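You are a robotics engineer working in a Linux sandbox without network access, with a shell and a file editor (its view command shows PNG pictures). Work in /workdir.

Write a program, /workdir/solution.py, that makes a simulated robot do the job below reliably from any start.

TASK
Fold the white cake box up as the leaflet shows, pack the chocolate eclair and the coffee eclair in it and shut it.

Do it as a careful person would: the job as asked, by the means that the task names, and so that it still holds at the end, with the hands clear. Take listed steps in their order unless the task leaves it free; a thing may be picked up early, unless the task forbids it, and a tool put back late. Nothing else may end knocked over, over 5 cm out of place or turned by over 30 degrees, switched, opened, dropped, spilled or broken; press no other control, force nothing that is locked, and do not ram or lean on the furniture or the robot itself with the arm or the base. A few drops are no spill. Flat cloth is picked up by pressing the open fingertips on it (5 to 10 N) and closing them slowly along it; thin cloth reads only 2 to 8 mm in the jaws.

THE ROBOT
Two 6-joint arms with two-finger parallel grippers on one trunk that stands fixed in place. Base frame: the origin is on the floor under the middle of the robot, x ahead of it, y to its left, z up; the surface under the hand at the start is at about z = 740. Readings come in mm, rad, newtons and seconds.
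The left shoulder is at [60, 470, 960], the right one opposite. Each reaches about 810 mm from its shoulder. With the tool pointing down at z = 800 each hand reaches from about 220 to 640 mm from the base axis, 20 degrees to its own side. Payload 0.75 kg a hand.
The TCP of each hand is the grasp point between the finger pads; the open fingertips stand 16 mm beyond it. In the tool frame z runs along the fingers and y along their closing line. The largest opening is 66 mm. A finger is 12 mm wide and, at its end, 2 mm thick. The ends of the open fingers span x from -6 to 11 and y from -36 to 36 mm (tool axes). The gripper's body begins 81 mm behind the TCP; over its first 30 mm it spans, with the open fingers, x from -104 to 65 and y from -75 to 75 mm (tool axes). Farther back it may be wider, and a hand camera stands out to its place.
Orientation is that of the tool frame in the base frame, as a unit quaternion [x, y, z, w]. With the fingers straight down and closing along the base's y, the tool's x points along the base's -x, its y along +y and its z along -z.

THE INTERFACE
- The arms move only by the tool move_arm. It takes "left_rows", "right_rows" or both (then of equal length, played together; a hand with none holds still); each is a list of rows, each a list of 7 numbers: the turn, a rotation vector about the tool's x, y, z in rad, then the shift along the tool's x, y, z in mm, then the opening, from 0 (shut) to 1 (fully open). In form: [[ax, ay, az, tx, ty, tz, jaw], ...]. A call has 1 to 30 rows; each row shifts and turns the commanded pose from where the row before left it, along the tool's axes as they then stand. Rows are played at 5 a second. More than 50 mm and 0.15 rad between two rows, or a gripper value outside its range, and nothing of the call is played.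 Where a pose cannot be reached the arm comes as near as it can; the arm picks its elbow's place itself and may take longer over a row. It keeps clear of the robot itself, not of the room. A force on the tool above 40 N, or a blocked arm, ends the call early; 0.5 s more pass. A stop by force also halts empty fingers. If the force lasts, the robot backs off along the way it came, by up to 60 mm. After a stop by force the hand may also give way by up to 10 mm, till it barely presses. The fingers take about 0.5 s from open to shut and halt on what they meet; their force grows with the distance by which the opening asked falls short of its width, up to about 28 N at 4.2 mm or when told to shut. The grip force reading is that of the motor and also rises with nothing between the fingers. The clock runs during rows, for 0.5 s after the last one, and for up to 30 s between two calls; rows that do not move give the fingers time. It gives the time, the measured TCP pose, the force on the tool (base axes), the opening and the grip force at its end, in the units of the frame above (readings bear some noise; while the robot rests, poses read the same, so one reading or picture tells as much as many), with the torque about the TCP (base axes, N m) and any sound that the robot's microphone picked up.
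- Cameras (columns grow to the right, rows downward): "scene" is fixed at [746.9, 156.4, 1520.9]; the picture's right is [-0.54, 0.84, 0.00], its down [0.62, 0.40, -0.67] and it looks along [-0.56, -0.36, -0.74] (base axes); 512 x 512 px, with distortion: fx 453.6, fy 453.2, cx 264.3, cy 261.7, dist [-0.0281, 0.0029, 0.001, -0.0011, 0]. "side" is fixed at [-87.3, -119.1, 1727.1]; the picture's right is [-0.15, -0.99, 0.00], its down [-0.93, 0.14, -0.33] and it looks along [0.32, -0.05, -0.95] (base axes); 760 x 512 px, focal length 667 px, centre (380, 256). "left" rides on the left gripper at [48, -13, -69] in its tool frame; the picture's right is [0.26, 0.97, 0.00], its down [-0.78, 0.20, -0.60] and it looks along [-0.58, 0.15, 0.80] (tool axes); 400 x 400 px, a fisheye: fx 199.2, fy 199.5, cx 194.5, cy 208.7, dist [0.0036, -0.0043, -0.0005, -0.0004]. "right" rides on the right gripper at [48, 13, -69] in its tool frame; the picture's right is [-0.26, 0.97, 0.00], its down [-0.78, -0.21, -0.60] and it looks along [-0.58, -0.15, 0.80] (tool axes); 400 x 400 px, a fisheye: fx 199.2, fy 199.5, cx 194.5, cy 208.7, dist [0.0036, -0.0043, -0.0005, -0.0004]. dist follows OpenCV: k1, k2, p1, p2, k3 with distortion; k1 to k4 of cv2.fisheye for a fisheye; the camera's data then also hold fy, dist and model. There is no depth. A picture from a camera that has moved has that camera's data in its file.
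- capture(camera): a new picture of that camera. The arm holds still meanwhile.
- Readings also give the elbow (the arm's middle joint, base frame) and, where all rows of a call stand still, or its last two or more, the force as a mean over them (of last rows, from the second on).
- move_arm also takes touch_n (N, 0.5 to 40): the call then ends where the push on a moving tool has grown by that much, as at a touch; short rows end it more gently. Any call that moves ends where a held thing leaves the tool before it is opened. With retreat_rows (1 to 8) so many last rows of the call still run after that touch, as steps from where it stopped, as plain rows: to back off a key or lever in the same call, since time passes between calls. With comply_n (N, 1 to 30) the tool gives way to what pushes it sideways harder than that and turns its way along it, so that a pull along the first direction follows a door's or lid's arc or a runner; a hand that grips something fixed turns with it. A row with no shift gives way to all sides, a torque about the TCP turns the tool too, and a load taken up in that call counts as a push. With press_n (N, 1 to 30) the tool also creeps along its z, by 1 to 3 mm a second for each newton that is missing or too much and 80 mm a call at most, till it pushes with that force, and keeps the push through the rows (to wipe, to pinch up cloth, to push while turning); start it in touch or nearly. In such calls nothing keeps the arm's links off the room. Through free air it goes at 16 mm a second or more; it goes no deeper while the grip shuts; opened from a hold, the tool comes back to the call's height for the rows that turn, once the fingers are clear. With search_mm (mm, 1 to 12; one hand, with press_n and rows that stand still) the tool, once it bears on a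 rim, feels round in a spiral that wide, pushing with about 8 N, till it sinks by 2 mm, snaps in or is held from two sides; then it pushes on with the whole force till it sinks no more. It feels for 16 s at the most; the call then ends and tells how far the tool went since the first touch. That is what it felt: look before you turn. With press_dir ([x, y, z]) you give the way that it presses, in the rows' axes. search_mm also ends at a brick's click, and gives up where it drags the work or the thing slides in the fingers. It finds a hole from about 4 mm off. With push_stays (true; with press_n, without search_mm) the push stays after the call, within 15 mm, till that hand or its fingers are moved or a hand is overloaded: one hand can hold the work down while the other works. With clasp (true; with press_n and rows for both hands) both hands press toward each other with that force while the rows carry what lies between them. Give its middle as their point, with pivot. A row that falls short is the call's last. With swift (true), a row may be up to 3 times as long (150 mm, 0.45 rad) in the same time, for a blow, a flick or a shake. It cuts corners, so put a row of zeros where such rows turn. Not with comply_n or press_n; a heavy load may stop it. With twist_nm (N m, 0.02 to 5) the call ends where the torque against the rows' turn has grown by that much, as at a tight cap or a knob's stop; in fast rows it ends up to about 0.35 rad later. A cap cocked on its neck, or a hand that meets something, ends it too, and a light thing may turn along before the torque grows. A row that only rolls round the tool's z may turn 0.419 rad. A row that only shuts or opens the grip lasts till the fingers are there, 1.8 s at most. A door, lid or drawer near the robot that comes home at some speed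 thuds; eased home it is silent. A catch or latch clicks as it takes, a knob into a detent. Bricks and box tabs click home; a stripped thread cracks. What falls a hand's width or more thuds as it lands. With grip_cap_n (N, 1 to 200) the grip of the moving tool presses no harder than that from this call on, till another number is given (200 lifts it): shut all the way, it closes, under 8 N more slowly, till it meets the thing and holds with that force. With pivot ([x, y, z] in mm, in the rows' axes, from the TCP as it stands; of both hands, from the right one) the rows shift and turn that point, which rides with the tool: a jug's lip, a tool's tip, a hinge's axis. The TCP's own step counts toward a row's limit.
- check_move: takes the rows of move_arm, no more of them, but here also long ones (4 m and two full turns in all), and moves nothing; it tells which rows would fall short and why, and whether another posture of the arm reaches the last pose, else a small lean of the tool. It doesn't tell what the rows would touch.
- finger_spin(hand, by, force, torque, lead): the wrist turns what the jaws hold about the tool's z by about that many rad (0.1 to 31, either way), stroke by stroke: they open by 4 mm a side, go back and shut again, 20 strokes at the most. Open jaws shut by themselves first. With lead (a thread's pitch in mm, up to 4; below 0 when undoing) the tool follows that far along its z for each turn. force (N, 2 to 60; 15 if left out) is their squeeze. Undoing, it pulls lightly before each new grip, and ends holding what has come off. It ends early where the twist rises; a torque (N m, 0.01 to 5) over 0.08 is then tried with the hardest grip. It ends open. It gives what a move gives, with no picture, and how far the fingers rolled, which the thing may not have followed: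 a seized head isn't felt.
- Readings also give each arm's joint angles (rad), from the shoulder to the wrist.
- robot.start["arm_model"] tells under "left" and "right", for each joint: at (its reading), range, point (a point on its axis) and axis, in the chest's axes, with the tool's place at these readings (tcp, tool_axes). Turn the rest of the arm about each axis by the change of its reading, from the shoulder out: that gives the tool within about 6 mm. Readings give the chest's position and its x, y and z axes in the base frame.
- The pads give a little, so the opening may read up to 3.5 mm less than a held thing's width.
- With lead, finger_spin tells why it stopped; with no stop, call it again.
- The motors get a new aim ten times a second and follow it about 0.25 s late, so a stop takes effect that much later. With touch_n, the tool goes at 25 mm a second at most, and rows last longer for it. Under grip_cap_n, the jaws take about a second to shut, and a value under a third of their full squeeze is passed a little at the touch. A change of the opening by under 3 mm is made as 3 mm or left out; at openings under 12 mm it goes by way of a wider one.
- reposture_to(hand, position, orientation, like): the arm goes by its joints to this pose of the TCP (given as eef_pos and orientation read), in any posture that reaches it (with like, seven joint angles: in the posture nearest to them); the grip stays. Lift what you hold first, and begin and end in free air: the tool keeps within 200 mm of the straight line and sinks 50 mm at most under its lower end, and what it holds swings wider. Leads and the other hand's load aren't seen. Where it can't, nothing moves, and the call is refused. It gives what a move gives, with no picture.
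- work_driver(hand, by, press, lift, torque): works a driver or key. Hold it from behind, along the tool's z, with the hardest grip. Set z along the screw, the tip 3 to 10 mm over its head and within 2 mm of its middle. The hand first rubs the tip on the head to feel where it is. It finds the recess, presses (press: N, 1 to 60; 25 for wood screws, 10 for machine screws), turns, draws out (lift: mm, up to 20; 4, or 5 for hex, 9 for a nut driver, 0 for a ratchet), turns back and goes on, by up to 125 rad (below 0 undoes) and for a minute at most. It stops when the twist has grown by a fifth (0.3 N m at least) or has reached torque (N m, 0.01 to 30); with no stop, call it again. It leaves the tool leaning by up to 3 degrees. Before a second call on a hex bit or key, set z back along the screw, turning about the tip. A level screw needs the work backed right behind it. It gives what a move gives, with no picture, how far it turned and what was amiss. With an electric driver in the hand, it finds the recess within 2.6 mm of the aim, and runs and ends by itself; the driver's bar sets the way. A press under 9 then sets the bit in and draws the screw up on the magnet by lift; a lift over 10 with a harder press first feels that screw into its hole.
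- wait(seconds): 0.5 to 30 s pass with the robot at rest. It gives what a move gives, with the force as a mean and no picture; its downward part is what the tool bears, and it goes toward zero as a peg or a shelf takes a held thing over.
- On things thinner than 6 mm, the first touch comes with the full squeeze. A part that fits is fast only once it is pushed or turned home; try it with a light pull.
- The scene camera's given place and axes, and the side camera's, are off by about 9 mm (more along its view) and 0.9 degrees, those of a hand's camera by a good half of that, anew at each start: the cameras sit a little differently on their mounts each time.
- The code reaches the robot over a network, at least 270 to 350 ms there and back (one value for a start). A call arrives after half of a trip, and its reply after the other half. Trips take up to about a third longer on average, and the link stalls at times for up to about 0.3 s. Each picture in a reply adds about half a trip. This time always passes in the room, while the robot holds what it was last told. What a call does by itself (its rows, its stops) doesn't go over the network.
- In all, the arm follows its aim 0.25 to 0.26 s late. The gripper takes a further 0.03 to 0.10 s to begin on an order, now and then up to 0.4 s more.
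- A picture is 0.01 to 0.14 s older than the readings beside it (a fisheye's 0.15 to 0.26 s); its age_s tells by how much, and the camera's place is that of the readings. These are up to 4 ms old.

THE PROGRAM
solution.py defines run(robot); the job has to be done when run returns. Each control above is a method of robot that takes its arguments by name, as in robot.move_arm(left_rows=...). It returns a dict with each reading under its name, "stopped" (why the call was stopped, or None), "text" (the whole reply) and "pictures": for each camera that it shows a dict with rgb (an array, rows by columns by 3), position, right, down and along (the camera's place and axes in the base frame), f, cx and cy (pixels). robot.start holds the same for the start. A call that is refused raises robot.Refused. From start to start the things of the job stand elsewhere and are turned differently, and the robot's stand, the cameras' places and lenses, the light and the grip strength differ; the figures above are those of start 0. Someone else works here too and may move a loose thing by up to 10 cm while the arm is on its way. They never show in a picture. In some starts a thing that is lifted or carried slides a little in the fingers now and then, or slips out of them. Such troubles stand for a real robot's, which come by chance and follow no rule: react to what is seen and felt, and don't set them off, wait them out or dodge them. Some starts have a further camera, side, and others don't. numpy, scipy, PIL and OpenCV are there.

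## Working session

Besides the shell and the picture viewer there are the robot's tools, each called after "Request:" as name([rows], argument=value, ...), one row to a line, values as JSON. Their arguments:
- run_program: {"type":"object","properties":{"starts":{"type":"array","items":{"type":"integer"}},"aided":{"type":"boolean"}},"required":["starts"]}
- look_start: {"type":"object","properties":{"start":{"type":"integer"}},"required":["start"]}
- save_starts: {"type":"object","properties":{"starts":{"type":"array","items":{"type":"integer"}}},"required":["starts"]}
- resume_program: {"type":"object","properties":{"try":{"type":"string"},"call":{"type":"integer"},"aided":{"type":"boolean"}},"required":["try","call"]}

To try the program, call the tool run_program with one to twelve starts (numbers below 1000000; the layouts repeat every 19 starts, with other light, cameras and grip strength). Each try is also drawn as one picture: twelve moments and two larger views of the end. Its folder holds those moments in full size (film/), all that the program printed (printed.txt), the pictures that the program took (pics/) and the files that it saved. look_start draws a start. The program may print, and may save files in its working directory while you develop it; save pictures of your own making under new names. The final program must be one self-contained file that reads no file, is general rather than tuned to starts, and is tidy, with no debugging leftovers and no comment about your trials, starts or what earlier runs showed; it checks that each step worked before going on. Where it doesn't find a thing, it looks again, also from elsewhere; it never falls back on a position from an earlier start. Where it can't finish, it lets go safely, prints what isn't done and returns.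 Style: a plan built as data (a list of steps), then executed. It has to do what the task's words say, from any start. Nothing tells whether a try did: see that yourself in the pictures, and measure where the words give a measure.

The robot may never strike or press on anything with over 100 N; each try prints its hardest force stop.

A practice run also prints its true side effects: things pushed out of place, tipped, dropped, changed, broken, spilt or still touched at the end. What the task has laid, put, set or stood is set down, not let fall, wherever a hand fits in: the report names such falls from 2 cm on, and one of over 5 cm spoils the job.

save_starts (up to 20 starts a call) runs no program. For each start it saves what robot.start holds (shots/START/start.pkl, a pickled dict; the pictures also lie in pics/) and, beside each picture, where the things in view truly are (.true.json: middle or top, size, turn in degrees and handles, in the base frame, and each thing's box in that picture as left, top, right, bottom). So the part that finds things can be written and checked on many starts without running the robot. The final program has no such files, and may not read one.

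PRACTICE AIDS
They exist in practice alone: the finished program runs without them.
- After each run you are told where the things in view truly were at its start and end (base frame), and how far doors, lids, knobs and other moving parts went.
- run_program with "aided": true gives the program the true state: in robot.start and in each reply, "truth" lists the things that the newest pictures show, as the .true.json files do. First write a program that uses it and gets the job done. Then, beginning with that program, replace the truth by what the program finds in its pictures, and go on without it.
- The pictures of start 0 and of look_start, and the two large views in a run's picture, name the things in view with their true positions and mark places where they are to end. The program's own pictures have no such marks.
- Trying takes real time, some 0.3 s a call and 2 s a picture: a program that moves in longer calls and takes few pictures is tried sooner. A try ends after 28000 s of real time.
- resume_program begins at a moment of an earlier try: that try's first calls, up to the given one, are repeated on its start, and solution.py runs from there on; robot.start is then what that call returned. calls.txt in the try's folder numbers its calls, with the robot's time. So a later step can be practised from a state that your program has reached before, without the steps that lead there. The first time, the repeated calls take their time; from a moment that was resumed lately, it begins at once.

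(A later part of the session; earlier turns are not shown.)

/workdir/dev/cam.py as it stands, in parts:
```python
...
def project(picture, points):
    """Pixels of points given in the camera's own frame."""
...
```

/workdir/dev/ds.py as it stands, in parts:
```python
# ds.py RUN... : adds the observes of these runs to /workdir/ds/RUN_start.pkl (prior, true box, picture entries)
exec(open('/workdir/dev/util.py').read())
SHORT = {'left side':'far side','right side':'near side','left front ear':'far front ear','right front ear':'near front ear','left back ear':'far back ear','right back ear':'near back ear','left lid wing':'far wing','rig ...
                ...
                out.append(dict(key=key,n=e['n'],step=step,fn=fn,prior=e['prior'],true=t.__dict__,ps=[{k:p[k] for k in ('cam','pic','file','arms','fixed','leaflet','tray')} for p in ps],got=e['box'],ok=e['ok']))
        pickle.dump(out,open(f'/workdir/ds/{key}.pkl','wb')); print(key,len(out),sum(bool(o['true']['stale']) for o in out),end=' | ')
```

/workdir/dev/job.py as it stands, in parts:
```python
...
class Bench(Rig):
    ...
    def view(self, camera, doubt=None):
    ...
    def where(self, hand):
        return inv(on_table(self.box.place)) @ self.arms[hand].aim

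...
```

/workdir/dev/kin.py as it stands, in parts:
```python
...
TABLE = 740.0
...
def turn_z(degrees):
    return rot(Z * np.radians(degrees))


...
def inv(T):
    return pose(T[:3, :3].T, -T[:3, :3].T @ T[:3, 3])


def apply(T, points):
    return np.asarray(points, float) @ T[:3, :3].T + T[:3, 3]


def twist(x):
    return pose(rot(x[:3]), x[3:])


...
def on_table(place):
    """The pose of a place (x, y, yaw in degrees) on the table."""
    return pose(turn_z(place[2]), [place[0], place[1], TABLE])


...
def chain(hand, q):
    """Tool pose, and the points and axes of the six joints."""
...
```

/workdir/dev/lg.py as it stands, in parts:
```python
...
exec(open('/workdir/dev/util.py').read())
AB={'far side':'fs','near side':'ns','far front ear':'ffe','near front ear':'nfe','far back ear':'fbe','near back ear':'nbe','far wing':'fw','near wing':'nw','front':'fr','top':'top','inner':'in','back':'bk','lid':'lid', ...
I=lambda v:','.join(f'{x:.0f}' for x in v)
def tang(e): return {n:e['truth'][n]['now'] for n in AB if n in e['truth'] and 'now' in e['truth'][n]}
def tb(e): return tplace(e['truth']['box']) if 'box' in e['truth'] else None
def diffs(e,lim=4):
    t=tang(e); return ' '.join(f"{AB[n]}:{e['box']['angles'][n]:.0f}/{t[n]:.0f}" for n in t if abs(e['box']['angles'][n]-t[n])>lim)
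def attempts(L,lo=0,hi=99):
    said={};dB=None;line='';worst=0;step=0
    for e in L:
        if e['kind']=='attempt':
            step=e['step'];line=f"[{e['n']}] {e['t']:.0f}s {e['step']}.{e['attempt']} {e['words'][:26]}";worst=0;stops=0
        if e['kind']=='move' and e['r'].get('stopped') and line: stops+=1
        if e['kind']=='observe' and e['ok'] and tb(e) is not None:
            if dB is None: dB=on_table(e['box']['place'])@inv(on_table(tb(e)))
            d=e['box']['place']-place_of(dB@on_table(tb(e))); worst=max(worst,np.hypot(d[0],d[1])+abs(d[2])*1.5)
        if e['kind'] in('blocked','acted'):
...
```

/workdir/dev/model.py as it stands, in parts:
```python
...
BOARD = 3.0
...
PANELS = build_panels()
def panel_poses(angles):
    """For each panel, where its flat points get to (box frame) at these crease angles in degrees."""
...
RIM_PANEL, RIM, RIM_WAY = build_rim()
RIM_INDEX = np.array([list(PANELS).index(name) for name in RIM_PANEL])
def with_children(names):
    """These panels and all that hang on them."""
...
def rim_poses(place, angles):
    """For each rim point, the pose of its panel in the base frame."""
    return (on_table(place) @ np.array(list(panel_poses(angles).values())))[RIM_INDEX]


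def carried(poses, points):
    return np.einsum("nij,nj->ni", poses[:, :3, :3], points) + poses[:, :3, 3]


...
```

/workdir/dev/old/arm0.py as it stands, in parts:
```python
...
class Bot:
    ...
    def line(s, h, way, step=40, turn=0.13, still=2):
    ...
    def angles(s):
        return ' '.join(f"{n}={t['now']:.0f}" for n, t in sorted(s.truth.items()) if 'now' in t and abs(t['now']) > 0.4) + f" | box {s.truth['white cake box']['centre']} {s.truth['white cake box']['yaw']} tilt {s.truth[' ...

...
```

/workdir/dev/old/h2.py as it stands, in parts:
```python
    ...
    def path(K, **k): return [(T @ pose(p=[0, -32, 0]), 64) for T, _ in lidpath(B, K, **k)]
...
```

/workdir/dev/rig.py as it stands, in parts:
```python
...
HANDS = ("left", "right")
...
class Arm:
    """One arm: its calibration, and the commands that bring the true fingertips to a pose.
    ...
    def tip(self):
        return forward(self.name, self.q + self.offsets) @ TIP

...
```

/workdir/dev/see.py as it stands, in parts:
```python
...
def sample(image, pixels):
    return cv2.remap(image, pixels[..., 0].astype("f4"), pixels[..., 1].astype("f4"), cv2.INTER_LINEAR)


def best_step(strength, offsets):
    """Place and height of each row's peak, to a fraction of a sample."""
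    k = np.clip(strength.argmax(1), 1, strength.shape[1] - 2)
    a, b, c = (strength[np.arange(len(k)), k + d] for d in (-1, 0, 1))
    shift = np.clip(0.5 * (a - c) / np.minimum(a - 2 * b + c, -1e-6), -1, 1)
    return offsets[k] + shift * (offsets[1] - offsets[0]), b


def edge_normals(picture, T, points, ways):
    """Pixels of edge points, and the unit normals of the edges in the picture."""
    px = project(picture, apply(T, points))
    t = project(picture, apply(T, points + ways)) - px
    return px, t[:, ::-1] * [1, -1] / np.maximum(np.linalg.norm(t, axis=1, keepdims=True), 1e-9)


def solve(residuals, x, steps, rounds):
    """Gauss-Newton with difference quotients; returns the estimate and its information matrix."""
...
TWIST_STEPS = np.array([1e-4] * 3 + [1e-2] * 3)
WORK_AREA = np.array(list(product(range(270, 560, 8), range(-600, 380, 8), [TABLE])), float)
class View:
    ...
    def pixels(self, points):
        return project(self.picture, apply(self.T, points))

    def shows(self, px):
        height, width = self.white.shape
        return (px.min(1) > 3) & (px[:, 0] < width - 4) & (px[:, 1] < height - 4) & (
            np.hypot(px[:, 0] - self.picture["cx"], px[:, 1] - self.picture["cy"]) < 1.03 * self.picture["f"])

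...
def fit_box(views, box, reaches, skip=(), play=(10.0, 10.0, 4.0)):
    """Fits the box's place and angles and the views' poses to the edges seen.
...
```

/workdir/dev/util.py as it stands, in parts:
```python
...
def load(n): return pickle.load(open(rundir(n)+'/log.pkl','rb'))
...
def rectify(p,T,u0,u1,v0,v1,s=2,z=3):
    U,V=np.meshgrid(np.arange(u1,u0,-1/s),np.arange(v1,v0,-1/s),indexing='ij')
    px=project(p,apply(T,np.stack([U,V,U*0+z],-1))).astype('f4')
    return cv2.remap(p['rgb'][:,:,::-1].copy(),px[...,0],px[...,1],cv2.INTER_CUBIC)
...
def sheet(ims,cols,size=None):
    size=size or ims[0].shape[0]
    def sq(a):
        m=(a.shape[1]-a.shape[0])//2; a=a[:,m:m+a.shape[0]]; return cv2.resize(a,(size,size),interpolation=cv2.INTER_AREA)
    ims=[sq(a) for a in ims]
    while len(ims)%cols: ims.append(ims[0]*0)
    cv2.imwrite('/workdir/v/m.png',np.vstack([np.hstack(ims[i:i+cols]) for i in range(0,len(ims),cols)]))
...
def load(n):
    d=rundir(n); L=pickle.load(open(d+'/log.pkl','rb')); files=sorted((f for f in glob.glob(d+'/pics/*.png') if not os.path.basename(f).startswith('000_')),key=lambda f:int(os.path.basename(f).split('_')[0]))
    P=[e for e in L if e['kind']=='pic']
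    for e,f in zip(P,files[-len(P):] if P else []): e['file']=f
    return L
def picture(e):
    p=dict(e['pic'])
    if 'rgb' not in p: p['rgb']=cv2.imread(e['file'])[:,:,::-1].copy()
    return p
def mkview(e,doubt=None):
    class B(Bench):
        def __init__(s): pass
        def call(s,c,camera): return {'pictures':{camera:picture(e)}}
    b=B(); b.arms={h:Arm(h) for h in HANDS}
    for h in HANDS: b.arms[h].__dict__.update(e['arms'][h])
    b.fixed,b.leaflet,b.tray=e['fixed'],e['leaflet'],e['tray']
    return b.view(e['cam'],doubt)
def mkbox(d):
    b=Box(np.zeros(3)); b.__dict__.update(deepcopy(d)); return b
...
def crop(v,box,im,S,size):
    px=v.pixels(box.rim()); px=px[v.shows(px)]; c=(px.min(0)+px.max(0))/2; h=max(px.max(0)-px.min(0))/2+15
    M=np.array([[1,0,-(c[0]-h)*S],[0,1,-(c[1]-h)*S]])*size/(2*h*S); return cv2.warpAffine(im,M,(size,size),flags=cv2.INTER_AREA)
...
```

```bash
cd /workdir/dev; cat > t1.py <<'EOF'
NAMES = list(PANELS)
PLAN = np.full((560, 280), -1, "i1")
for _k, (_, _, _, _o) in enumerate(PANELS.values()):
    cv2.fillPoly(PLAN, [np.round((_o + [140, 350]) * 8).astype("i4")], _k, shift=3)

def panel_at(points):
    u, v = np.moveaxis(np.clip(np.round(points[..., :2] + [140, 350]), 0, [279, 559]).astype(int), -1, 0)
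    return PLAN[v, u]

EDGE = RIM + 3 * RIM_WAY
EDGE_OUT = np.cross(Z, RIM_WAY)
_nb = panel_at(EDGE + 1.6 * EDGE_OUT)
EDGE_CREASE = np.where((_nb >= 0) & (_nb != RIM_INDEX), np.maximum(_nb, RIM_INDEX), 0)
PAR = dict(eps=0.03, sig=0.7, ten=1.0, dark=0.22, miss=0.2, prior=2.0, floor=0.035)

def prepare(view):
    rgb = view.picture["rgb"].astype("f4")
    view.log = np.log(cv2.GaussianBlur(rgb, (0, 0), PAR['sig']) + 12)
    dx, dy = (cv2.Sobel(view.log, -1, *order, scale=1 / 8) for order in ((1, 0), (0, 1)))
    xx, yy, xy = (cv2.GaussianBlur((a * b).mean(2), (0, 0), PAR['ten']) for a, b in ((dx, dx), (dy, dy), (dx, dy)))
    red = cv2.GaussianBlur(rgb[..., 0], (0, 0), 0.7)
    level = max(float(np.percentile(sample(red, view.pixels(WORK_AREA)[None]), 96)), 60.0)
    dark = cv2.morphologyEx((red < PAR['dark'] * level).astype("u1"), cv2.MORPH_OPEN, np.ones((4, 4), "u1"))
    view.clear = 1 - cv2.dilate(dark, np.ones((7, 7), "u1")).astype("f4")
    view.grain = np.dstack([xx - yy, 2 * xy]) * (view.clear / (xx + yy + PAR['eps'] ** 2))[..., None]

Edges = namedtuple("Edges", "index flat px normal bright")

def edges_seen(view, box, skip=()):
    poses = on_table(box.place) @ np.array(list(panel_poses(box.angles).values()))
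    back = np.linalg.inv(poses)
    eyes = back[:, :3] @ inv(view.T)[:, 3]
    sight = eyes[RIM_INDEX] - EDGE
    upper = sight[:, 2] > BOARD / 2
    fold = np.array([0.0] + [box.angles[name] for name in NAMES[1:]])[EDGE_CREASE]
    mitre = BOARD / 2 * np.tan(np.radians(np.minimum(fold, 90)) / 2) * np.where(upper, -1, 1)
    flat = EDGE + np.outer(upper, Z * BOARD) + EDGE_OUT * mitre[:, None]
    index = np.flatnonzero(((EDGE_CREASE == 0) | (fold > 30)) & ~np.isin(RIM_PANEL, list(skip)))
    points = carried(poses[RIM_INDEX[index]], flat[index])
    local = points @ back[:, :3, :3].transpose(0, 2, 1) + back[:, None, :3, 3]
    t = (local[..., 2] - BOARD / 2) / (local[..., 2] - eyes[:, None, 2] + 1e-9)
    panels = np.arange(len(poses))[:, None]
    hidden = (t > 0) & (t < 1) & (panel_at(local + t[..., None] * (eyes[:, None] - local)) == panels) & (panels != RIM_INDEX[index])
    R = poses[RIM_INDEX[index], :3, :3]
    px, normal = edge_normals(view.picture, view.T, points, np.einsum("nij,nj->ni", R, RIM_WAY[index]))
    normal *= np.where(upper[index], 1, -1)[:, None] * SGN
    sight = sight[index] / np.linalg.norm(sight[index], axis=1, keepdims=True)
    slant = np.sqrt(1 - (sight * RIM_WAY[index]).sum(1) ** 2)
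    bright = (EDGE_CREASE[index] == 0) & (((sight * EDGE_OUT[index]).sum(1) > 0.25) | (R[:, 2, 2] * np.where(upper[index], 1, -1) > 0.6))
    keep = ~hidden.any(0) & view.shows(px) & (slant > 0.3) & (sample(view.clear, px[None])[0] > 0.5)
    return Edges(*(a[keep] for a in (index, flat[index], px, normal, bright)))
SGN = 1

def doubled(normal):
    return np.column_stack([normal[:, 0] ** 2 - normal[:, 1] ** 2, 2 * normal[:, 0] * normal[:, 1]])

def likeness(view, edges):
    return (sample(view.grain, edges.px[None])[0] * doubled(edges.normal)).sum(1) if len(edges.px) else np.zeros(0)

def find_edges2(view, edges, reach):
    s = np.arange(-reach - 1, reach + 1.1, 0.5)
    grid = edges.px[:, None] + edges.normal[:, None] * s[None, :, None]
    along = edges.normal[:, None, ::-1] * [1, -1]
    profile = np.mean([np.exp(sample(view.log, grid + along * d)) for d in (-2, 0, 2)], 0)
    profile = np.sqrt(profile) / 7
    slope = profile[:, :-2] - profile[:, 2:]
    strength = np.where(edges.bright[:, None], slope[..., 2], np.abs(slope).max(2)) * sample(view.clear, grid[:, 1:-1])
    offset, height = best_step(strength * np.exp(-0.5 * (s[1:-1] / reach) ** 2), s[1:-1])
    return offset, height
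EOF
cat > h.py <<'EOF'
exec(open('/workdir/dev/util.py').read()); exec(open('/workdir/dev/t1.py').read())
def ds(key): return pickle.load(open(f'/workdir/ds/{key}.pkl','rb'))
KEYS=sorted(os.path.basename(f)[:-4] for f in glob.glob('/workdir/ds/*.pkl'))
def views_of(o):
    vs=[mkview(p) for p in o['ps']]
    for v in vs: prepare(v)
    return vs
def draw(v,box,size=480,S=3,mode='e'):
    im=cv2.resize(v.picture['rgb'][:,:,::-1].copy(),None,fx=S,fy=S,interpolation=cv2.INTER_CUBIC)
    e=edges_seen(v,box); lk=likeness(v,e)
    for q,n,b,l in zip(e.px,e.normal,e.bright,lk):
        p=((q+.5)*S-.5); c=(0,200,0) if l>.4 else (0,0,255)
        cv2.circle(im,tuple(p.round().astype(int)),2,c,-1)
        if b: cv2.line(im,tuple(p.round().astype(int)),tuple((p+n*7).round().astype(int)),c,1)
    return crop(v,box,im,S,size)
EOF
cat > /tmp/a.py <<'EOF'
exec(open('/workdir/dev/h.py').read())
D=ds('70.2'); ims=[]
for i in (28,60):
    o=D[i]; t=mkbox(o['true'])
    t0=time.time(); vs=views_of(o); t1=time.time(); [edges_seen(v,t) for v in vs]; print(t1-t0,time.time()-t1)
    ims+=[draw(v,t,600) for v in vs]
sheet(ims,3)
EOF
python /tmp/a.py
```

```text
0.1528148651123047 0.004266023635864258
0.1606159210205078 0.0051953792572021484
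```

View /workdir/v/m.png

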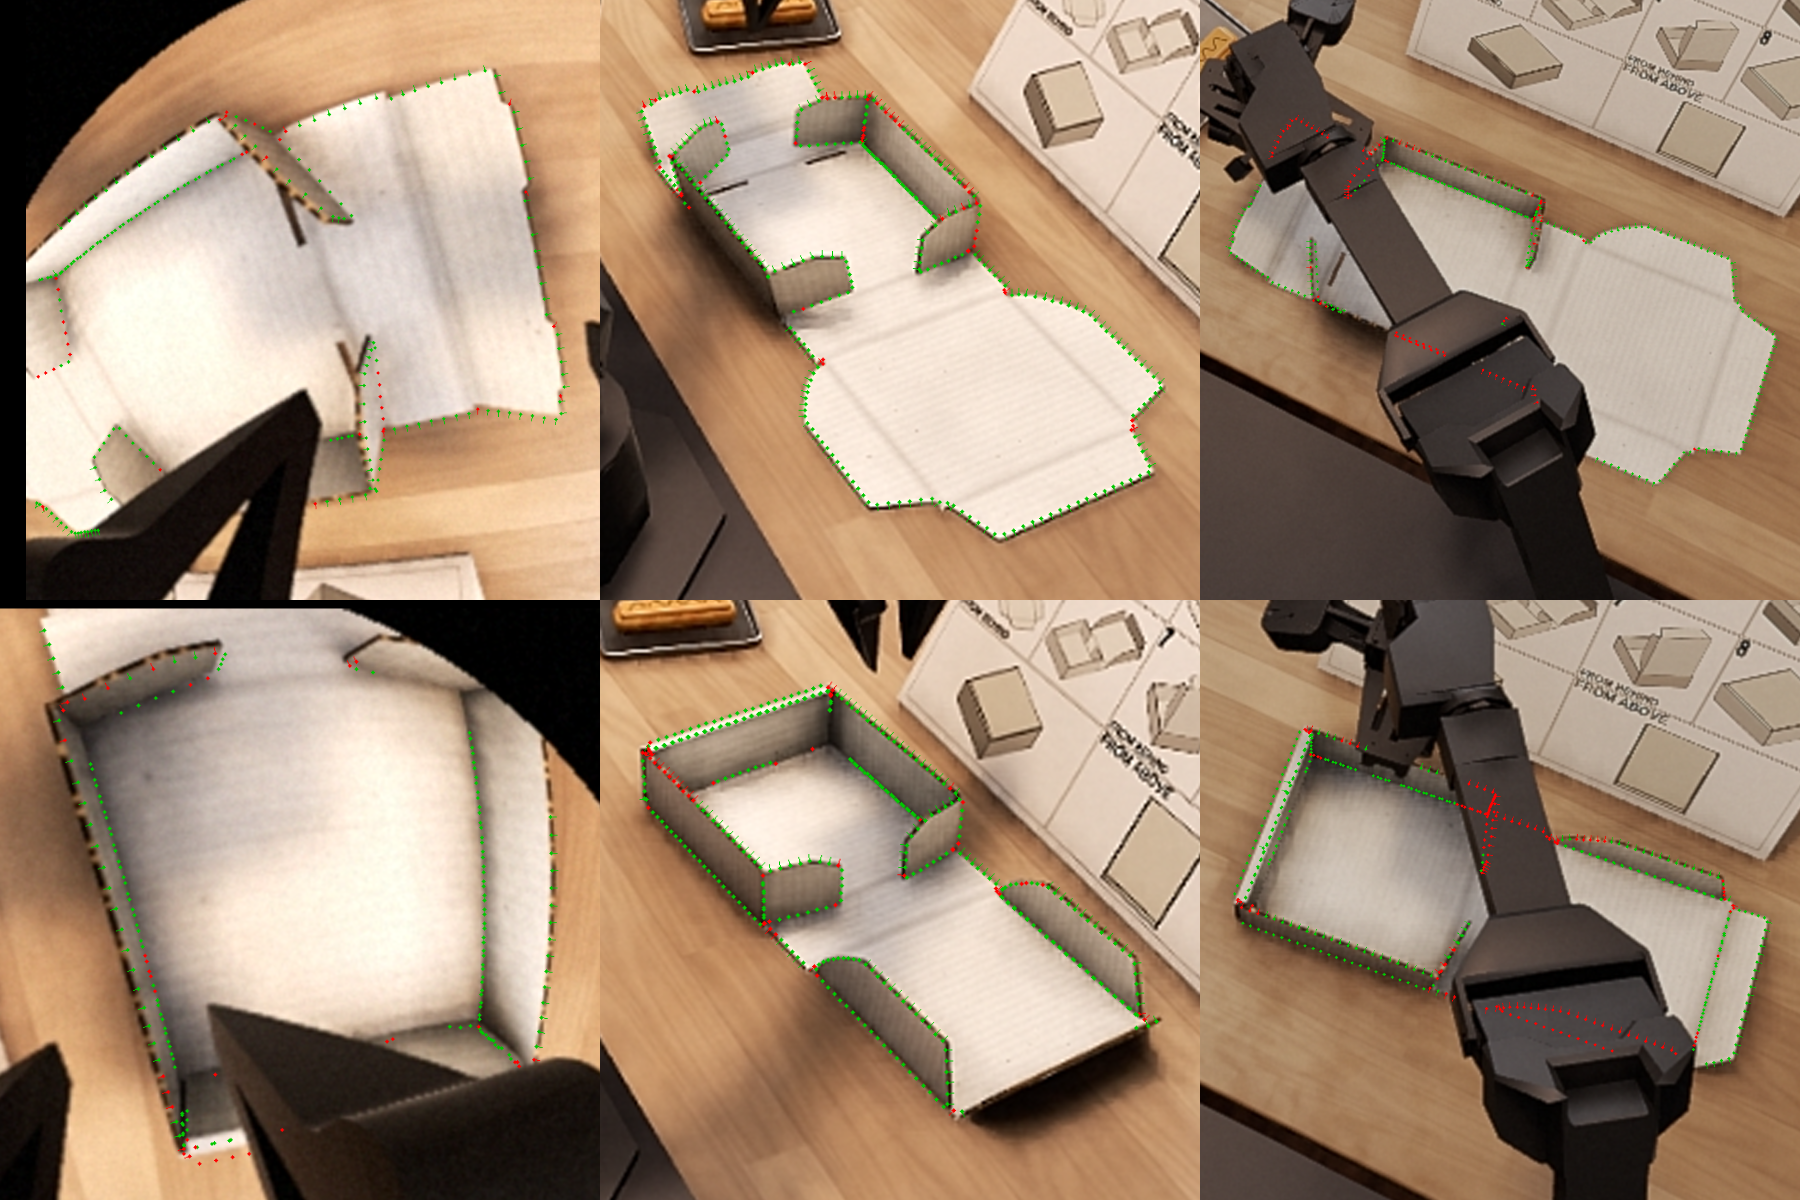

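```bash
cd /workdir/dev; cat >> t1.py <<'EOF'

HAND_BALLS = np.array([(0, 0, -120, 48), (0, 50, -105, 36), (0, -50, -105, 36), (0, 32, -60, 24), (0, -32, -60, 24),
                       (-85, 0, -120, 38), (-45, 0, -130, 30), (52, 0, -90, 28), (0, 0, -170, 45), (0, 0, -215, 48)], float)

def arm_balls(arm):
    """Centres and radii of balls that enclose the arm."""
    _, points, _ = chain(arm.name, arm.q + arm.offsets)
    t = np.linspace(0, 1, 11)[:, None]
    links = np.concatenate([points[1] + (points[2] - points[1]) * t, points[2] + (points[3] - points[2]) * t])
    radii = np.r_[np.full(11, 62.0), np.interp(t[:, 0], (0.2, 0.4), (62, 40))]
    return np.vstack([np.column_stack([links, radii]), np.column_stack([apply(arm.tip(), HAND_BALLS[:, :3]), HAND_BALLS[:, 3]])])

def hide(view, balls):
    centres = apply(view.T, balls[:, :3])
    for px, centre, radius in zip(project(view.picture, centres), centres, balls[:, 3]):
        if centre[2] > radius:
            cv2.circle(view.clear, np.round(px).astype(int), int(radius * view.picture["f"] / (np.linalg.norm(centre) if 'model' in view.picture and view.picture['model']=='fisheye' else centre[2])), 0, -1)
    view.grain *= view.clear[..., None]

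def shift_box2(views, box, reach, turn, skip=()):
    step = float(np.clip(reach / 4, 5, 12))
    layers = []
    for view in views:
        e = edges_seen(view, box, skip)
        if len(e.px) < 9: continue
        points = carried(rim_poses(box.place, box.angles)[e.index], e.flat)[::2]
        blur = 0.45 * step * view.picture["f"] / np.median(np.linalg.norm(apply(view.T, points), axis=1))
        layers.append((view, cv2.GaussianBlur(view.grain, (0, 0), blur), apply(inv(on_table(box.place)), points), doubled(e.normal[::2]).ravel()))
    if layers:
        box.place = search2(layers, box.place, (reach, reach, turn), (step, step, step / 3))[0]

def search2(layers, centre, reach, step, rounds=2):
    centre, reach, step = (np.array(a, float) for a in (centre, reach, step))
    for _ in range(rounds):
        xs, ys, yaws = (c + s * np.arange(-round(r / s), round(r / s) + 1) for c, r, s in zip(centre, reach, step))
        spots = np.array(list(product(xs, ys, [TABLE])))
        scores = np.array([sum(sample(image, view.pixels(spots[:, None] + points @ turn_z(yaw).T)).reshape(len(spots), -1) @ weights
                               for view, image, points, weights in layers) for yaw in yaws])
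        i, j = np.unravel_index(scores.argmax(), scores.shape)
        centre, reach, step = np.array([*spots[j, :2], yaws[i]]), step * 2 / 3, step / 3
    return centre, scores.max()

def fit_box2(views, box, reaches, skip=(), play=(10.0, 10.0, 4.0)):
    names = [name for name, doubt in box.doubts.items() if doubt > 0 and name not in skip]
    first = 3 + len(names)
    start = np.r_[box.place, [box.angles[name] for name in names], np.zeros(6 * len(views))]
    spread = np.concatenate([play, [box.doubts[name] for name in names]] + [view.doubt for view in views])
    steps = np.r_[[1e-2] * first, np.tile(TWIST_STEPS, len(views))]
    seats, x = [view.T for view in views], start

    def misses(x):
        poses = rim_poses(x[:3], {**box.angles, **dict(zip(names, x[3:]))})
        return np.concatenate([((project(view.picture, apply(twist(turn) @ seat, carried(poses[index], points)))
                                 - target) * normal).sum(1) for view, seat, turn, (index, points, target, normal)
                               in zip(views, seats, x[first:].reshape(-1, 6), edges)])

    for reach in reaches:
        edges, trust = [], []
        for view in views:
            e = edges_seen(view, box, skip)
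            offset, height = find_edges2(view, e, reach) if len(e.px) else (np.zeros(0), np.zeros(0))
            found = height > PAR['floor']
            edges.append([a[found] for a in (e.index, e.flat, e.px + e.normal * offset[:, None], e.normal)])
            trust.append(np.where(e.bright, 1.0, PAR.get('dull',0.5))[found])
        trust = np.concatenate(trust) * PAR.get('trust',1.0)
        for _ in range(2):
            weight = trust / (1 + (misses(x) / max(0.8, reach / 3)) ** 2)**PAR.get('pw',1) / max(1.0, reach / 3)
            x, H = solve(lambda x: np.r_[misses(x) * weight, (x - start) / spread], x, steps, 1)
        box.place = x[:3]
        box.angles.update(zip(names, x[3:first]))
        for view, seat, turn in zip(views, seats, x[first:].reshape(-1, 6)):
            view.T = twist(turn) @ seat
    return H[-6:, -6:]

def support(view, box):
    """How strongly the view bears the box out; each edge of the picture counts once."""
    e = edges_seen(view, box)
    if not len(e.px): return 0.0
    l = np.maximum(likeness(view, e), -0.1) - PAR['miss']
    d = np.abs(((e.px[:, None] - e.px) * e.normal[:, None]).sum(2))
    far = np.linalg.norm(e.px[:, None] - e.px, axis=2)
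    scale = 7 * view.picture["f"] / np.linalg.norm(apply(view.T, on_table(box.place)[:3, 3]))
    share = ((d < 2.5) & (far < 0.8 * scale + 1)).sum(1)
    return float((l / share).sum())

def scan_crease2(views, box, name, expected, doubt):
    angles = np.arange(max(0.0, expected - 3 * doubt), min(135.0, expected + 3 * doubt), 3.0)
    scores = -PAR['prior'] * ((angles - expected) / doubt) ** 2
    for k, angle in enumerate(angles):
        box.angles[name] = angle
        scores[k] += sum(support(view, box) for view in views)
    box.angles[name] = angles[scores.argmax()]
    return angles, scores

def agreement2(views, box):
    l = np.concatenate([likeness(view, edges_seen(view, box)) for view in views])
    return int((l > 0.5).sum()), len(l)

def track_box2(views, box, watch=(), reach=20.0):
    skip = with_children(watch)
    expected = dict(box.angles)
    shift_box2(views, box, reach, reach / 4, skip)
    fit_box2(views, box, (4, 2), skip)
    for name in list(watch) * min(2, len(watch)):
        scan_crease2(views, box, name, expected[name], box.doubts[name])
    fit_box2(views, box, (4, 3, 2))
    return agreement2(views, box)
EOF
python - <<'EOF'
s=open('/workdir/dev/h.py').read()
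s=s.replace("    for v in vs: prepare(v)\n","""    for v,p in zip(vs,o['ps']):
        prepare(v)
        for h in HANDS:
            if h!=p['cam']:
                a=Arm(h); a.__dict__.update(p['arms'][h]); hide(v,arm_balls(a))
""")
s=s.replace("    e=edges_seen(v,box); lk","    im[cv2.resize(v.clear,None,fx=S,fy=S)<.5,0]=160\n    e=edges_seen(v,box); lk")
s+='''
AB={'far side':'fs','near side':'ns','far front ear':'ffe','near front ear':'nfe','far back ear':'fbe','near back ear':'nbe','far wing':'fw','near wing':'nw','front':'fr','top':'top','inner':'in','back':'bk','lid':'lid','flap':'fl'}
def eff(b):
    a=dict(b.angles)
    if a['front']<75 or a['top']+a['inner']<150: a['top']+=.87*a['inner']; a['inner']=0
    return a
def errs(b,t):
    a,c=eff(b),eff(t); d=b.place-t.place
    return d,{n:a[n]-c[n] for n in a}
def run_one(o,cams=None):
    vs=views_of(o); b=mkbox(o['prior'])
    if cams: vs=[v for v,p in zip(vs,o['ps']) if p['cam'] in cams]
    watch=[n for n,d in b.doubts.items() if d>=8]
    t0=time.time(); ag=track_box2(vs,b,watch); return b,ag,time.time()-t0,vs,watch
'''
open('/workdir/dev/h.py','w').write(s)
EOF
cat > /tmp/a.py <<'EOF'
exec(open('/workdir/dev/h.py').read())
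D=ds('70.2')
for i,o in enumerate(D):
    t=mkbox(o['true']); b,ag,dt,vs,w=run_one(o); d,da=errs(b,t)
    print(i,o['fn'],d,ag,f'{dt:.1f}s',' '.join(f"{AB[n]}{'*' if n in w else ''}:{eff(b)[n]:.0f}/{eff(t)[n]:.0f}" for n in da if abs(da[n])>3 or n in w))
EOF
python /tmp/a.py
```

```text
0 survey [-2.6 -3.2  0. ] (506, 546) 0.1s 
1 raise_wall [-0.  -2.8  0. ] (499, 538) 0.2s 
2 raise_wall [-0.1 -3.4 -0.1] (453, 512) 0.3s fs*:13/14
3 raise_wall [-0.4 -3.7  0. ] (557, 621) 0.5s fs*:31/30
4 raise_wall [-0.2 -3.3  0.1] (540, 625) 0.5s fs*:43/43
5 raise_wall [ 0.3 -3.5  0.1] (514, 614) 0.5s fs*:84/84
6 carry [ 1.1 -2.8  0. ] (550, 649) 0.2s 
7 raise_wall [ 0.  -1.4 -0. ] (698, 772) 0.2s 
8 raise_wall [ 0.1 -1.7  0. ] (658, 749) 0.5s ns*:16/16
9 raise_wall [-0.  -1.6  0. ] (658, 831) 0.6s ns*:31/32
10 raise_wall [-0.2 -1.6 -0. ] (645, 820) 0.6s ns*:43/43
11 raise_wall [ 0.3 -1.5 -0. ] (665, 755) 0.6s ns*:82/83
12 hold [-0.6 -1.5 -0. ] (661, 754) 0.2s 
13 fold_ear [ 1.  -2.8  0.1] (647, 733) 0.2s 
14 fold_ear [-0.7 -2.3  0. ] (547, 654) 0.8s fbe*:78/79
15 fold_ear [-0.7 -1.4  0. ] (545, 701) 0.2s 
16 fold_ear [-1.1 -2.1  0. ] (597, 702) 0.8s nbe*:78/80
17 carry [ 0.7 -2.6  0.2] (637, 745) 0.2s 
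18 carry [ 0.3 -2.6  0.1] (635, 731) 0.2s 
19 hold [-0.7 -3.  -0. ] (618, 733) 0.2s 
20 fold_ear [-1.2 -0.4  0. ] (533, 638) 0.2s nbe:76/80
21 fold_ear [-1.5 -1.4  0. ] (461, 543) 0.7s ffe*:71/76 nbe:76/80
22 fold_ear [-0.5 -1.9 -0.1] (525, 660) 0.2s nbe:76/80
23 fold_ear [-2.1 -1.4 -0. ] (529, 668) 0.8s nfe*:94/64 nbe:76/80
24 raise_wall [-1.  -2.6  0. ] (634, 788) 0.3s 
25 raise_wall [-1.8 -2.2  0.1] (636, 776) 0.5s top*:8/8
26 raise_wall [-1.5 -1.7 -0. ] (643, 780) 0.5s top*:16/16
27 raise_wall [-1.5 -1.8  0. ] (634, 784) 0.7s top*:26/26
28 raise_wall [-1.7 -2.1  0.1] (641, 869) 0.8s top*:35/35
29 hold [-0.1 -0.1 -0. ] (687, 857) 0.3s nfe:67/64
30 raise_front [-2.1 -0.9  0. ] (585, 697) 0.2s nbe:76/79
31 raise_front [-2.6 -0.   0. ] (430, 627) 0.9s fr*:40/37 ns:80/72
32 carry [ 0.4 -2.8  0.1] (631, 852) 0.4s 
33 carry [ 0.4 -2.7  0.1] (652, 871) 0.2s 
34 hold [ 0.7 -0.5  0. ] (675, 968) 0.3s 
35 roll_front [-2.1 -2.1  0.2] (534, 735) 0.3s 
36 roll_front [ 0.6 -1.   0.2] (487, 636) 0.4s top:60/70 in:119/110 nbe:76/79
37 roll_front [ 0.1 -0.9  0. ] (600, 760) 3.0s fr*:89/89 in*:95/94 nbe:76/79
38 roll_front [-0.6 -0.9  0. ] (585, 749) 0.8s fr*:89/89 fbe:76/79
39 raise_wall [-0.3 -2.5  0.1] (768, 943) 0.2s nbe:76/79
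40 raise_wall [ 1.3 -2.7 -0.1] (783, 944) 0.6s fw*:5/0 nbe:76/79
41 raise_wall [ 0.3 -2.9  0. ] (773, 954) 0.6s fw*:12/8 nbe:76/79
42 raise_wall [ 0.9 -3.   0.1] (760, 937) 0.7s fbe:75/79 fw*:17/16
43 raise_wall [ 0.5 -2.7  0. ] (826, 1027) 0.8s fw*:30/32 nbe:76/79
44 raise_wall [ 0.9 -3.   0.1] (825, 1032) 1.0s fbe:75/79 fw*:43/44
45 raise_wall [ 0.6 -2.4  0. ] (815, 999) 1.0s fbe:75/79 fw*:66/67
46 raise_wall [ 0.3 -2.7  0.1] (748, 955) 0.9s fbe:75/78 fw*:101/100
47 carry [ 0.4 -2.5  0. ] (546, 704) 0.3s 
48 carry [ 0.  -2.1  0.1] (655, 802) 0.3s 
49 raise_wall [-0.5 -2.1 -0.1] (792, 1012) 0.3s 
50 raise_wall [ 0.2 -2.1 -0.2] (794, 1008) 0.7s nw*:1/1
51 raise_wall [ 0.3 -2.4 -0.2] (766, 1000) 0.7s nw*:15/16
52 raise_wall [ 1.5 -2.8 -0.4] (781, 993) 1.0s nw*:30/32
53 raise_wall [-0.2 -2.5 -0.1] (770, 1095) 1.3s nw*:41/43
54 raise_wall [ 0.5 -2.8 -0. ] (792, 1054) 1.5s nw*:66/67
55 raise_wall [ 0.2 -2.8  0. ] (821, 1060) 1.4s fw:99/87 nw*:100/99
56 raise_wall [-0.8 -3.   0.1] (797, 981) 0.4s 
57 raise_wall [ 0. -3. -0.] (774, 956) 0.9s fl*:18/18
58 raise_wall [-0.3 -3.2  0.1] (776, 1060) 1.3s fl*:35/34
59 raise_wall [-0.2 -1.7  0. ] (785, 1014) 1.3s fl*:53/54
60 carry [ 0.9 -1.5  0.2] (711, 854) 0.3s 
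61 carry [ 0.6 -1.7  0.2] (589, 715) 0.3s 
62 hold [ 0.3 -0.2 -0. ] (798, 1050) 0.5s 
63 overfold_ears [ 0.4 -1.   0.2] (564, 727) 0.3s 
64 overfold_ears [ 0.5 -1.2  0.2] (486, 669) 0.3s fbe:84/88
65 lift_lid [ 0.8 -1.7 -0.1] (577, 816) 0.3s 
66 lift_lid [ 0.2 -1.3 -0.2] (678, 853) 1.1s bk*:8/7 lid*:10/10
67 raise_back [0.1 0.8 0. ] (573, 782) 1.8s bk*:43/42 lid*:11/12
68 count_packed [-0.3 -0.7  0. ] (865, 1140) 0.3s 
69 count_packed [-0.3 -0.5  0. ] (891, 1141) 0.4s 
70 shut_lid [-0.6  1.3  0.1] (887, 1134) 0.4s 
71 shut_lid [-0.5 -0.2  0.2] (901, 1172) 0.4s 
72 shut_lid [-0.5 -0.   0.1] (701, 786) 4.1s bk*:87/87 lid*:89/89 nbe:94/89
```

```bash
cd /workdir/dev; python - <<'EOF'
exec(open('/workdir/dev/h.py').read())
for k in KEYS: print(k,list(ds(k)[1]['ps'][0]['fixed']),end=' ')
EOF
sed -i "s/        if 'watched' in sys.argv and/        if cams and not any(p['cam'] in cams for p in o['ps']): continue\n        if 'watched' in sys.argv and/" ev.py; time python ev.py a noside watched
```

```text
70.12 ['scene', 'side'] 70.2 ['scene', 'side'] 70.5 ['scene', 'side'] 70.7 ['scene', 'side'] 71.0 ['scene', 'side'] 71.1 ['side'] 71.10 ['scene', 'side'] 71.11 ['scene', 'side'] 71.12 ['scene', 'side'] 71.13 ['scene', 'side'] 71.3 ['scene', 'side'] 71.4 ['scene', 'side'] 71.5 ['scene', 'side'] 71.6 ['scene', 'side'] 71.8 ['scene', 'side'] 71.9 ['scene', 'side'] 72.4 ['scene', 'side'] 73.4 ['scene', 'side'] 74.4 ['scene', 'side'] place [ 1.2  2.8  5.3 74.8] cpu 0.61 agree [26. 51. 69. 81.]
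fs n88 m-0.4 p90=1.8 >6:2 | ns n78 m-0.1 p90=4.1 >6:7 | ffe n16 m0.9 p90=12.3 >6:6 | nfe n16 m13.9 p90=31.0 >6:9 | fbe n16 m-1.4 p90=1.8 >6:0 | nbe n16 m-1.2 p90=2.2 >6:0 | fw n27 m-0.8 p90=3.0 >6:1 | nw n22 m-0.8 p90=1.9 >6:0 | fr n68 m3.6 p90=6.8 >6:15 | top n224 m-1.6 p90=4.1 >6:2 | in n12 m2.1 p90=102.1 >6:6 | bk n16 m1.2 p90=39.1 >6:5 | lid n16 m2.3 p90=128.6 >6:6 | fl n15 m-0.7 p90=2.8 >6:0 | 
70.12 9 raise_wal e8 (207, 243) fs:93/83 ; 70.12 32 fold_ear e1 (261, 332) ffe:92/77 ; 70.12 57 roll_fron e2 (277, 602) fr:95/58 in:107/0 ; 70.12 64 roll_fron e75 (158, 607) fr:84/58 in:96/0 ; 70.12 120 shut_lid e72 (147, 504) bk:91/42 lid:87/-13 ; 70.12 124 shut_lid e1 (318, 743) bk:130/75 lid:78/-79 ; 70.12 127 recover e4 (193, 466) lid:87/-81 ; 70.2 23 fold_ear e2 (358, 448) nfe:87/64 ; 70.2 38 roll_fron e3 (466, 602) fr:83/89 ; 70.5 12 raise_wal e0 (379, 420) ns:89/83 ; 70.5 29 fold_ear e4 (285, 359) nfe:94/62 ; 70.5 46 raise_fro e4 (329, 419) ; 70.5 54 roll_fron e4 (254, 499) fr:102/52 in:99/0 ; 70.5 66 roll_fron e3 (259, 500) fr:104/52 in:102/0 ; 70.5 74 raise_wal e1 (280, 362) fw:89/100 ; 70.5 101 recover e1 (149, 269) bk:39/58 lid:43/16 ; 70.5 104 shut_lid e5 (199, 321) bk:91/61 lid:96/28 ; 70.5 107 shut_lid e5 (471, 615) bk:56/64 lid:46/37 ; 70.7 27 fold_ear e3 (372, 503) nfe:94/64 ; 70.7 80 raise_bac e6 (142, 203) ; 71.1 26 fold_ear e2 (97, 111) ffe:90/80 ; 71.1 28 fold_ear e3 (196, 225) nfe:94/65 ; 71.1 35 raise_wal e1 (191, 280) fr:7/1 ; 71.1 36 raise_wal e1 (198, 283) fr:8/1 ; 71.1 38 raise_wal e0 (204, 288) fr:7/1 top:59/65 ; 71.1 41 raise_wal e1 (201, 287) fr:7/0 ; 71.11 26 fold_ear e2 (388, 475) nfe:94/64 ; 71.12 30 fold_ear e1 (220, 290) ffe:91/78 ; 71.13 12 raise_wal e1 (411, 486) ns:92/82 ; 71.13 24 fold_ear e0 (332, 392) nfe:86/65 ; 71.13 38 recover e5 (494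, 611) ; 71.13 40 recover e5 (493, 606) ; 71.13 42 recover e5 (489, 608) ; 71.13 44 recover e5 (487, 608) ; 71.13 46 recover e5 (488, 600) ; 71.3 13 raise_wal e3 (419, 460) ns:88/81 ; 71.4 12 raise_wal e2 (431, 485) ns:92/84 ; 71.4 24 fold_ear e2 (223, 273) ffe:90/82 ; 71.4 26 fold_ear e1 (367, 446) nfe:94/63 ; 71.5 6 raise_wal e4 (379, 418) ; 71.5 12 raise_wal e3 (360, 425) ns:89/83 ; 71.5 29 fold_ear e4 (282, 362) nfe:89/60 ; 71.5 37 raise_wal e1 (371, 563) fr:7/0 ; 71.5 39 raise_wal e1 (388, 562) fr:7/1 ; 71.5 40 raise_wal e1 (369, 561) fr:7/1 ; 71.5 42 raise_wal e1 (366, 552) fr:7/0 ; 71.8 15 raise_wal e3 (385, 459) fs:98/80 ; 71.8 22 raise_wal e3 (340, 377) ns:88/81 ; 71.8 34 fold_ear e2 (180, 230) ffe:84/77 ; 71.8 45 raise_wal e2 (333, 447) fr:-7/1 top:69/60 ; 71.9 13 raise_wal e5 (397, 429) ns:91/81 ; 71.9 23 fold_ear e3 (229, 269) ffe:89/78 ; 71.9 25 fold_ear e3 (333, 398) nfe:71/64 ; 73.4 17 roll_fron e15 (403, 672) fr:80/51 in:96/0 ; 73.4 24 roll_fron e3 (433, 562) in:81/94 ; 
real	3m35.290s
user	7m0.081s
sys	0m3.842s
```

```bash
cd /workdir/dev; cat >> h.py <<'EOF'
def cases(lst,cams=('left','right','scene'),size=380,cols=4,fit=True):
    ims=[]
    for key,i in lst:
        o=ds(key)[i]; t=mkbox(o['true']); b,ag,dt,vs,w=run_one(o,cams)
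        for v in vs[:2]:
            im=draw(v,b,size*2)
            ims.append(im)
        print(key,i,ag,' '.join(f"{AB[n]}:{b.angles[n]:.0f}/{t.angles[n]:.0f}" for n in b.angles if abs(b.angles[n]-t.angles[n])>3))
    sheet(ims,cols,size)
EOF
cat > /tmp/a.py <<'EOF'
exec(open('/workdir/dev/h.py').read())
cases([('71.4',12),('71.4',26),('71.8',15),('71.5',39),('70.12',32),('71.9',13)],size=460)
EOF
python /tmp/a.py
```

```text
71.4 12 (431, 485) ns:92/84
71.4 26 (367, 446) nfe:94/63
71.8 15 (385, 459) fs:98/80
71.5 39 (388, 562) fr:7/1 top:59/1 in:0/73
70.12 32 (261, 332) ffe:92/77
71.9 13 (397, 429) ns:91/81
```

View /workdir/v/m.png

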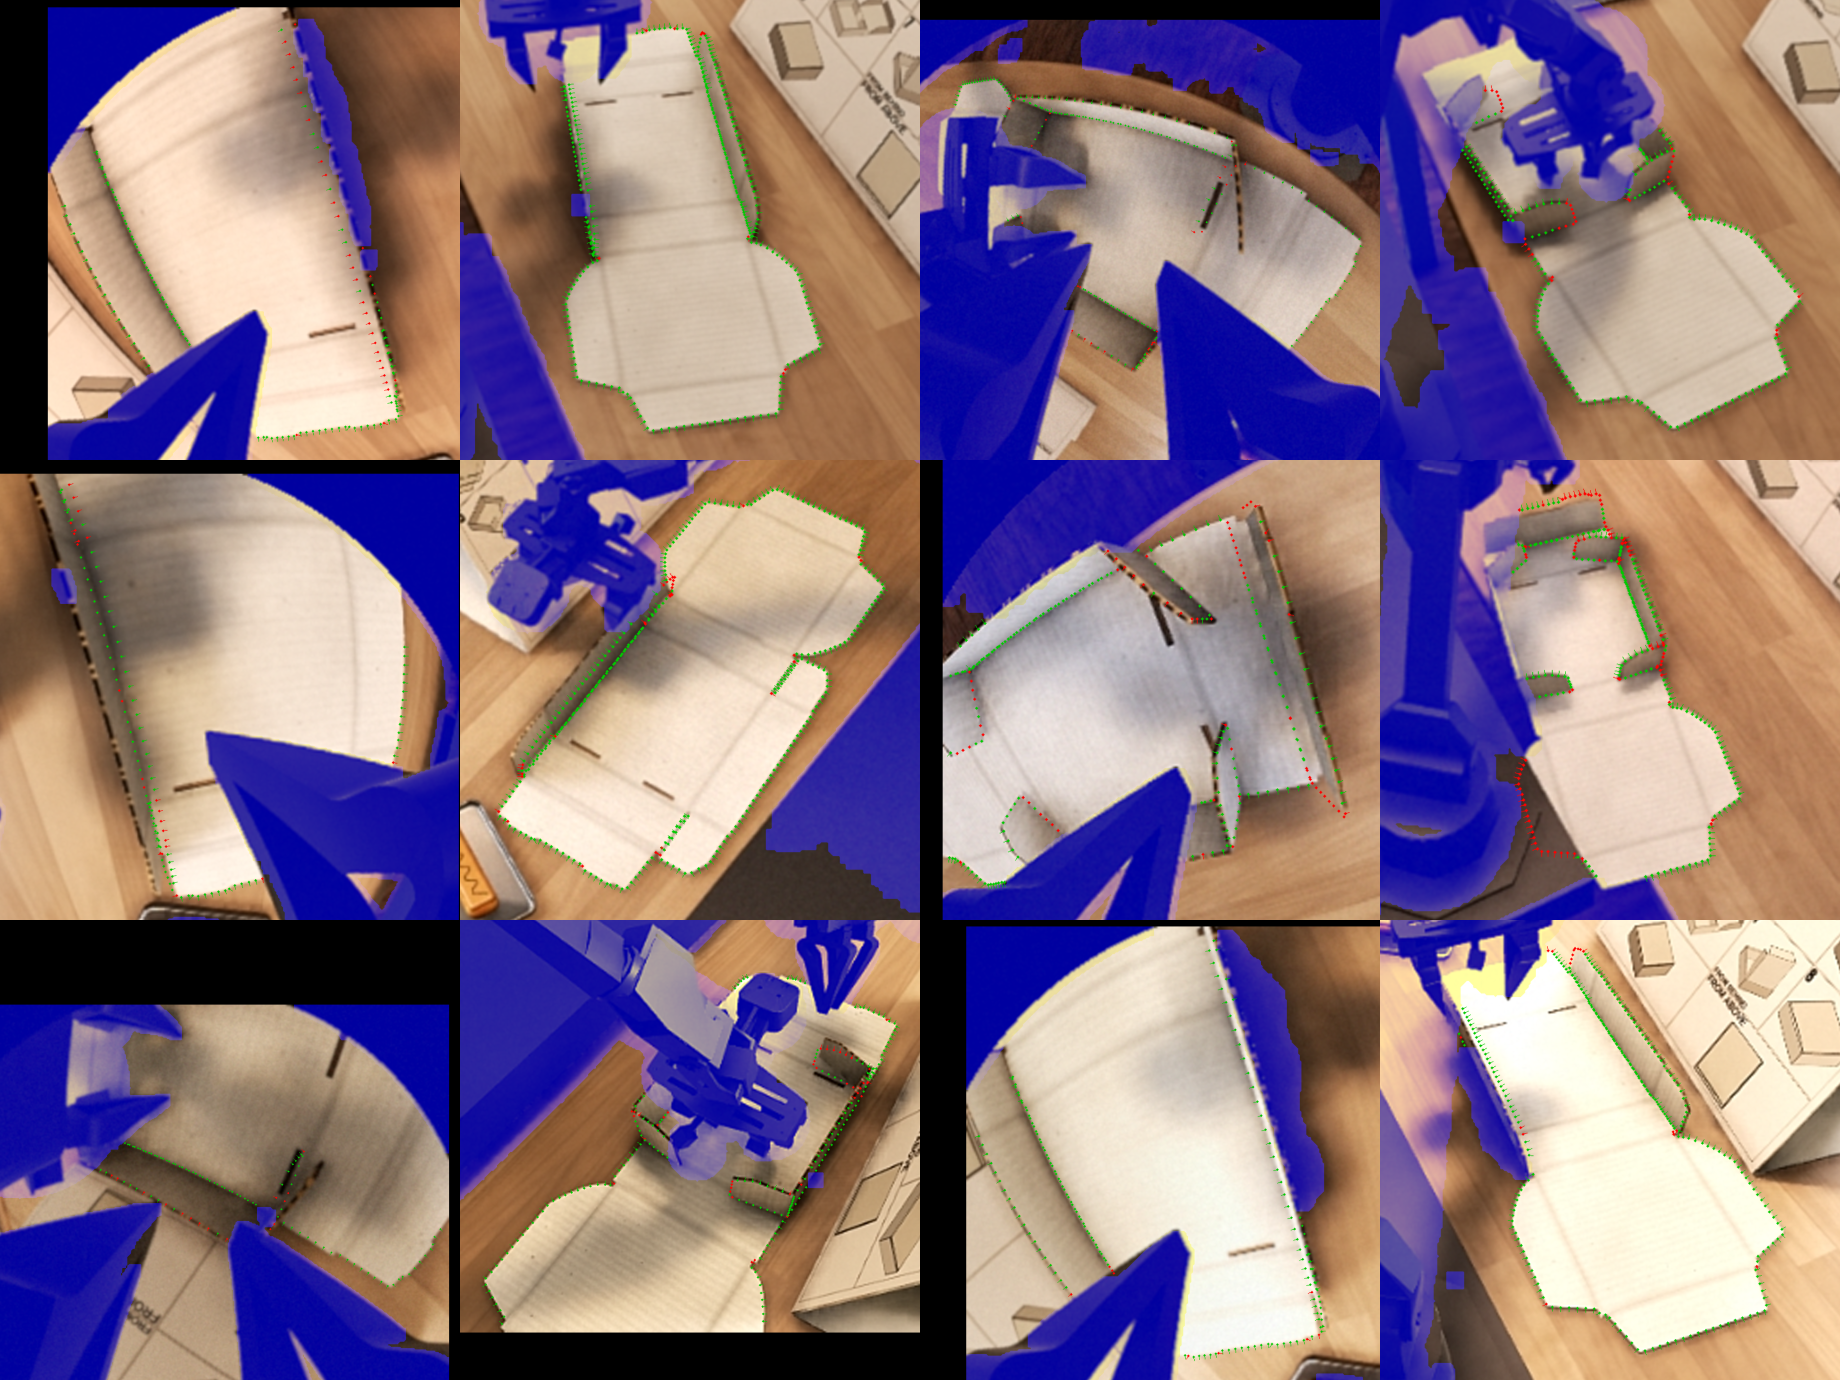

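```bash
cd /workdir/dev; mkdir -p old; cp *.py old/; python - <<'EOF'
exec(open('/workdir/dev/util.py').read())
# where are the slots? rectify the flat blank
D=pickle.load(open('/workdir/ds/71.4.pkl','rb'))
ims=[]
for i in (1,7):
    o=D[i]; v=mkview(o['ps'][0]); b=mkbox(o['true']); b.doubts=dict.fromkeys(b.doubts,0)
    fit_box([v],b,(6,3,2),play=(20,20,5))
    ims.append(rectify(v.picture,v.T@on_table(b.place),-90,90,60,110,s=6,z=3))
im=np.hstack(ims)
for k in range(2):
    for u in range(-80,90,10): cv2.line(im,(k*300,(90-u)*6),(k*300+12,(90-u)*6),(255,0,0)); cv2.putText(im,str(u),(k*300+14,(90-u)*6+4),0,.4,(255,0,0))
    for v in range(70,110,10): cv2.line(im,(k*300+(110-v)*6,0),(k*300+(110-v)*6,1080),(255,200,0)); cv2.putText(im,str(v),(k*300+(110-v)*6,14),0,.4,(255,0,0))
cv2.imwrite('/workdir/v/m.png',cv2.rotate(im,cv2.ROTATE_90_COUNTERCLOCKWISE))
EOF
```

```text
(no output)
```

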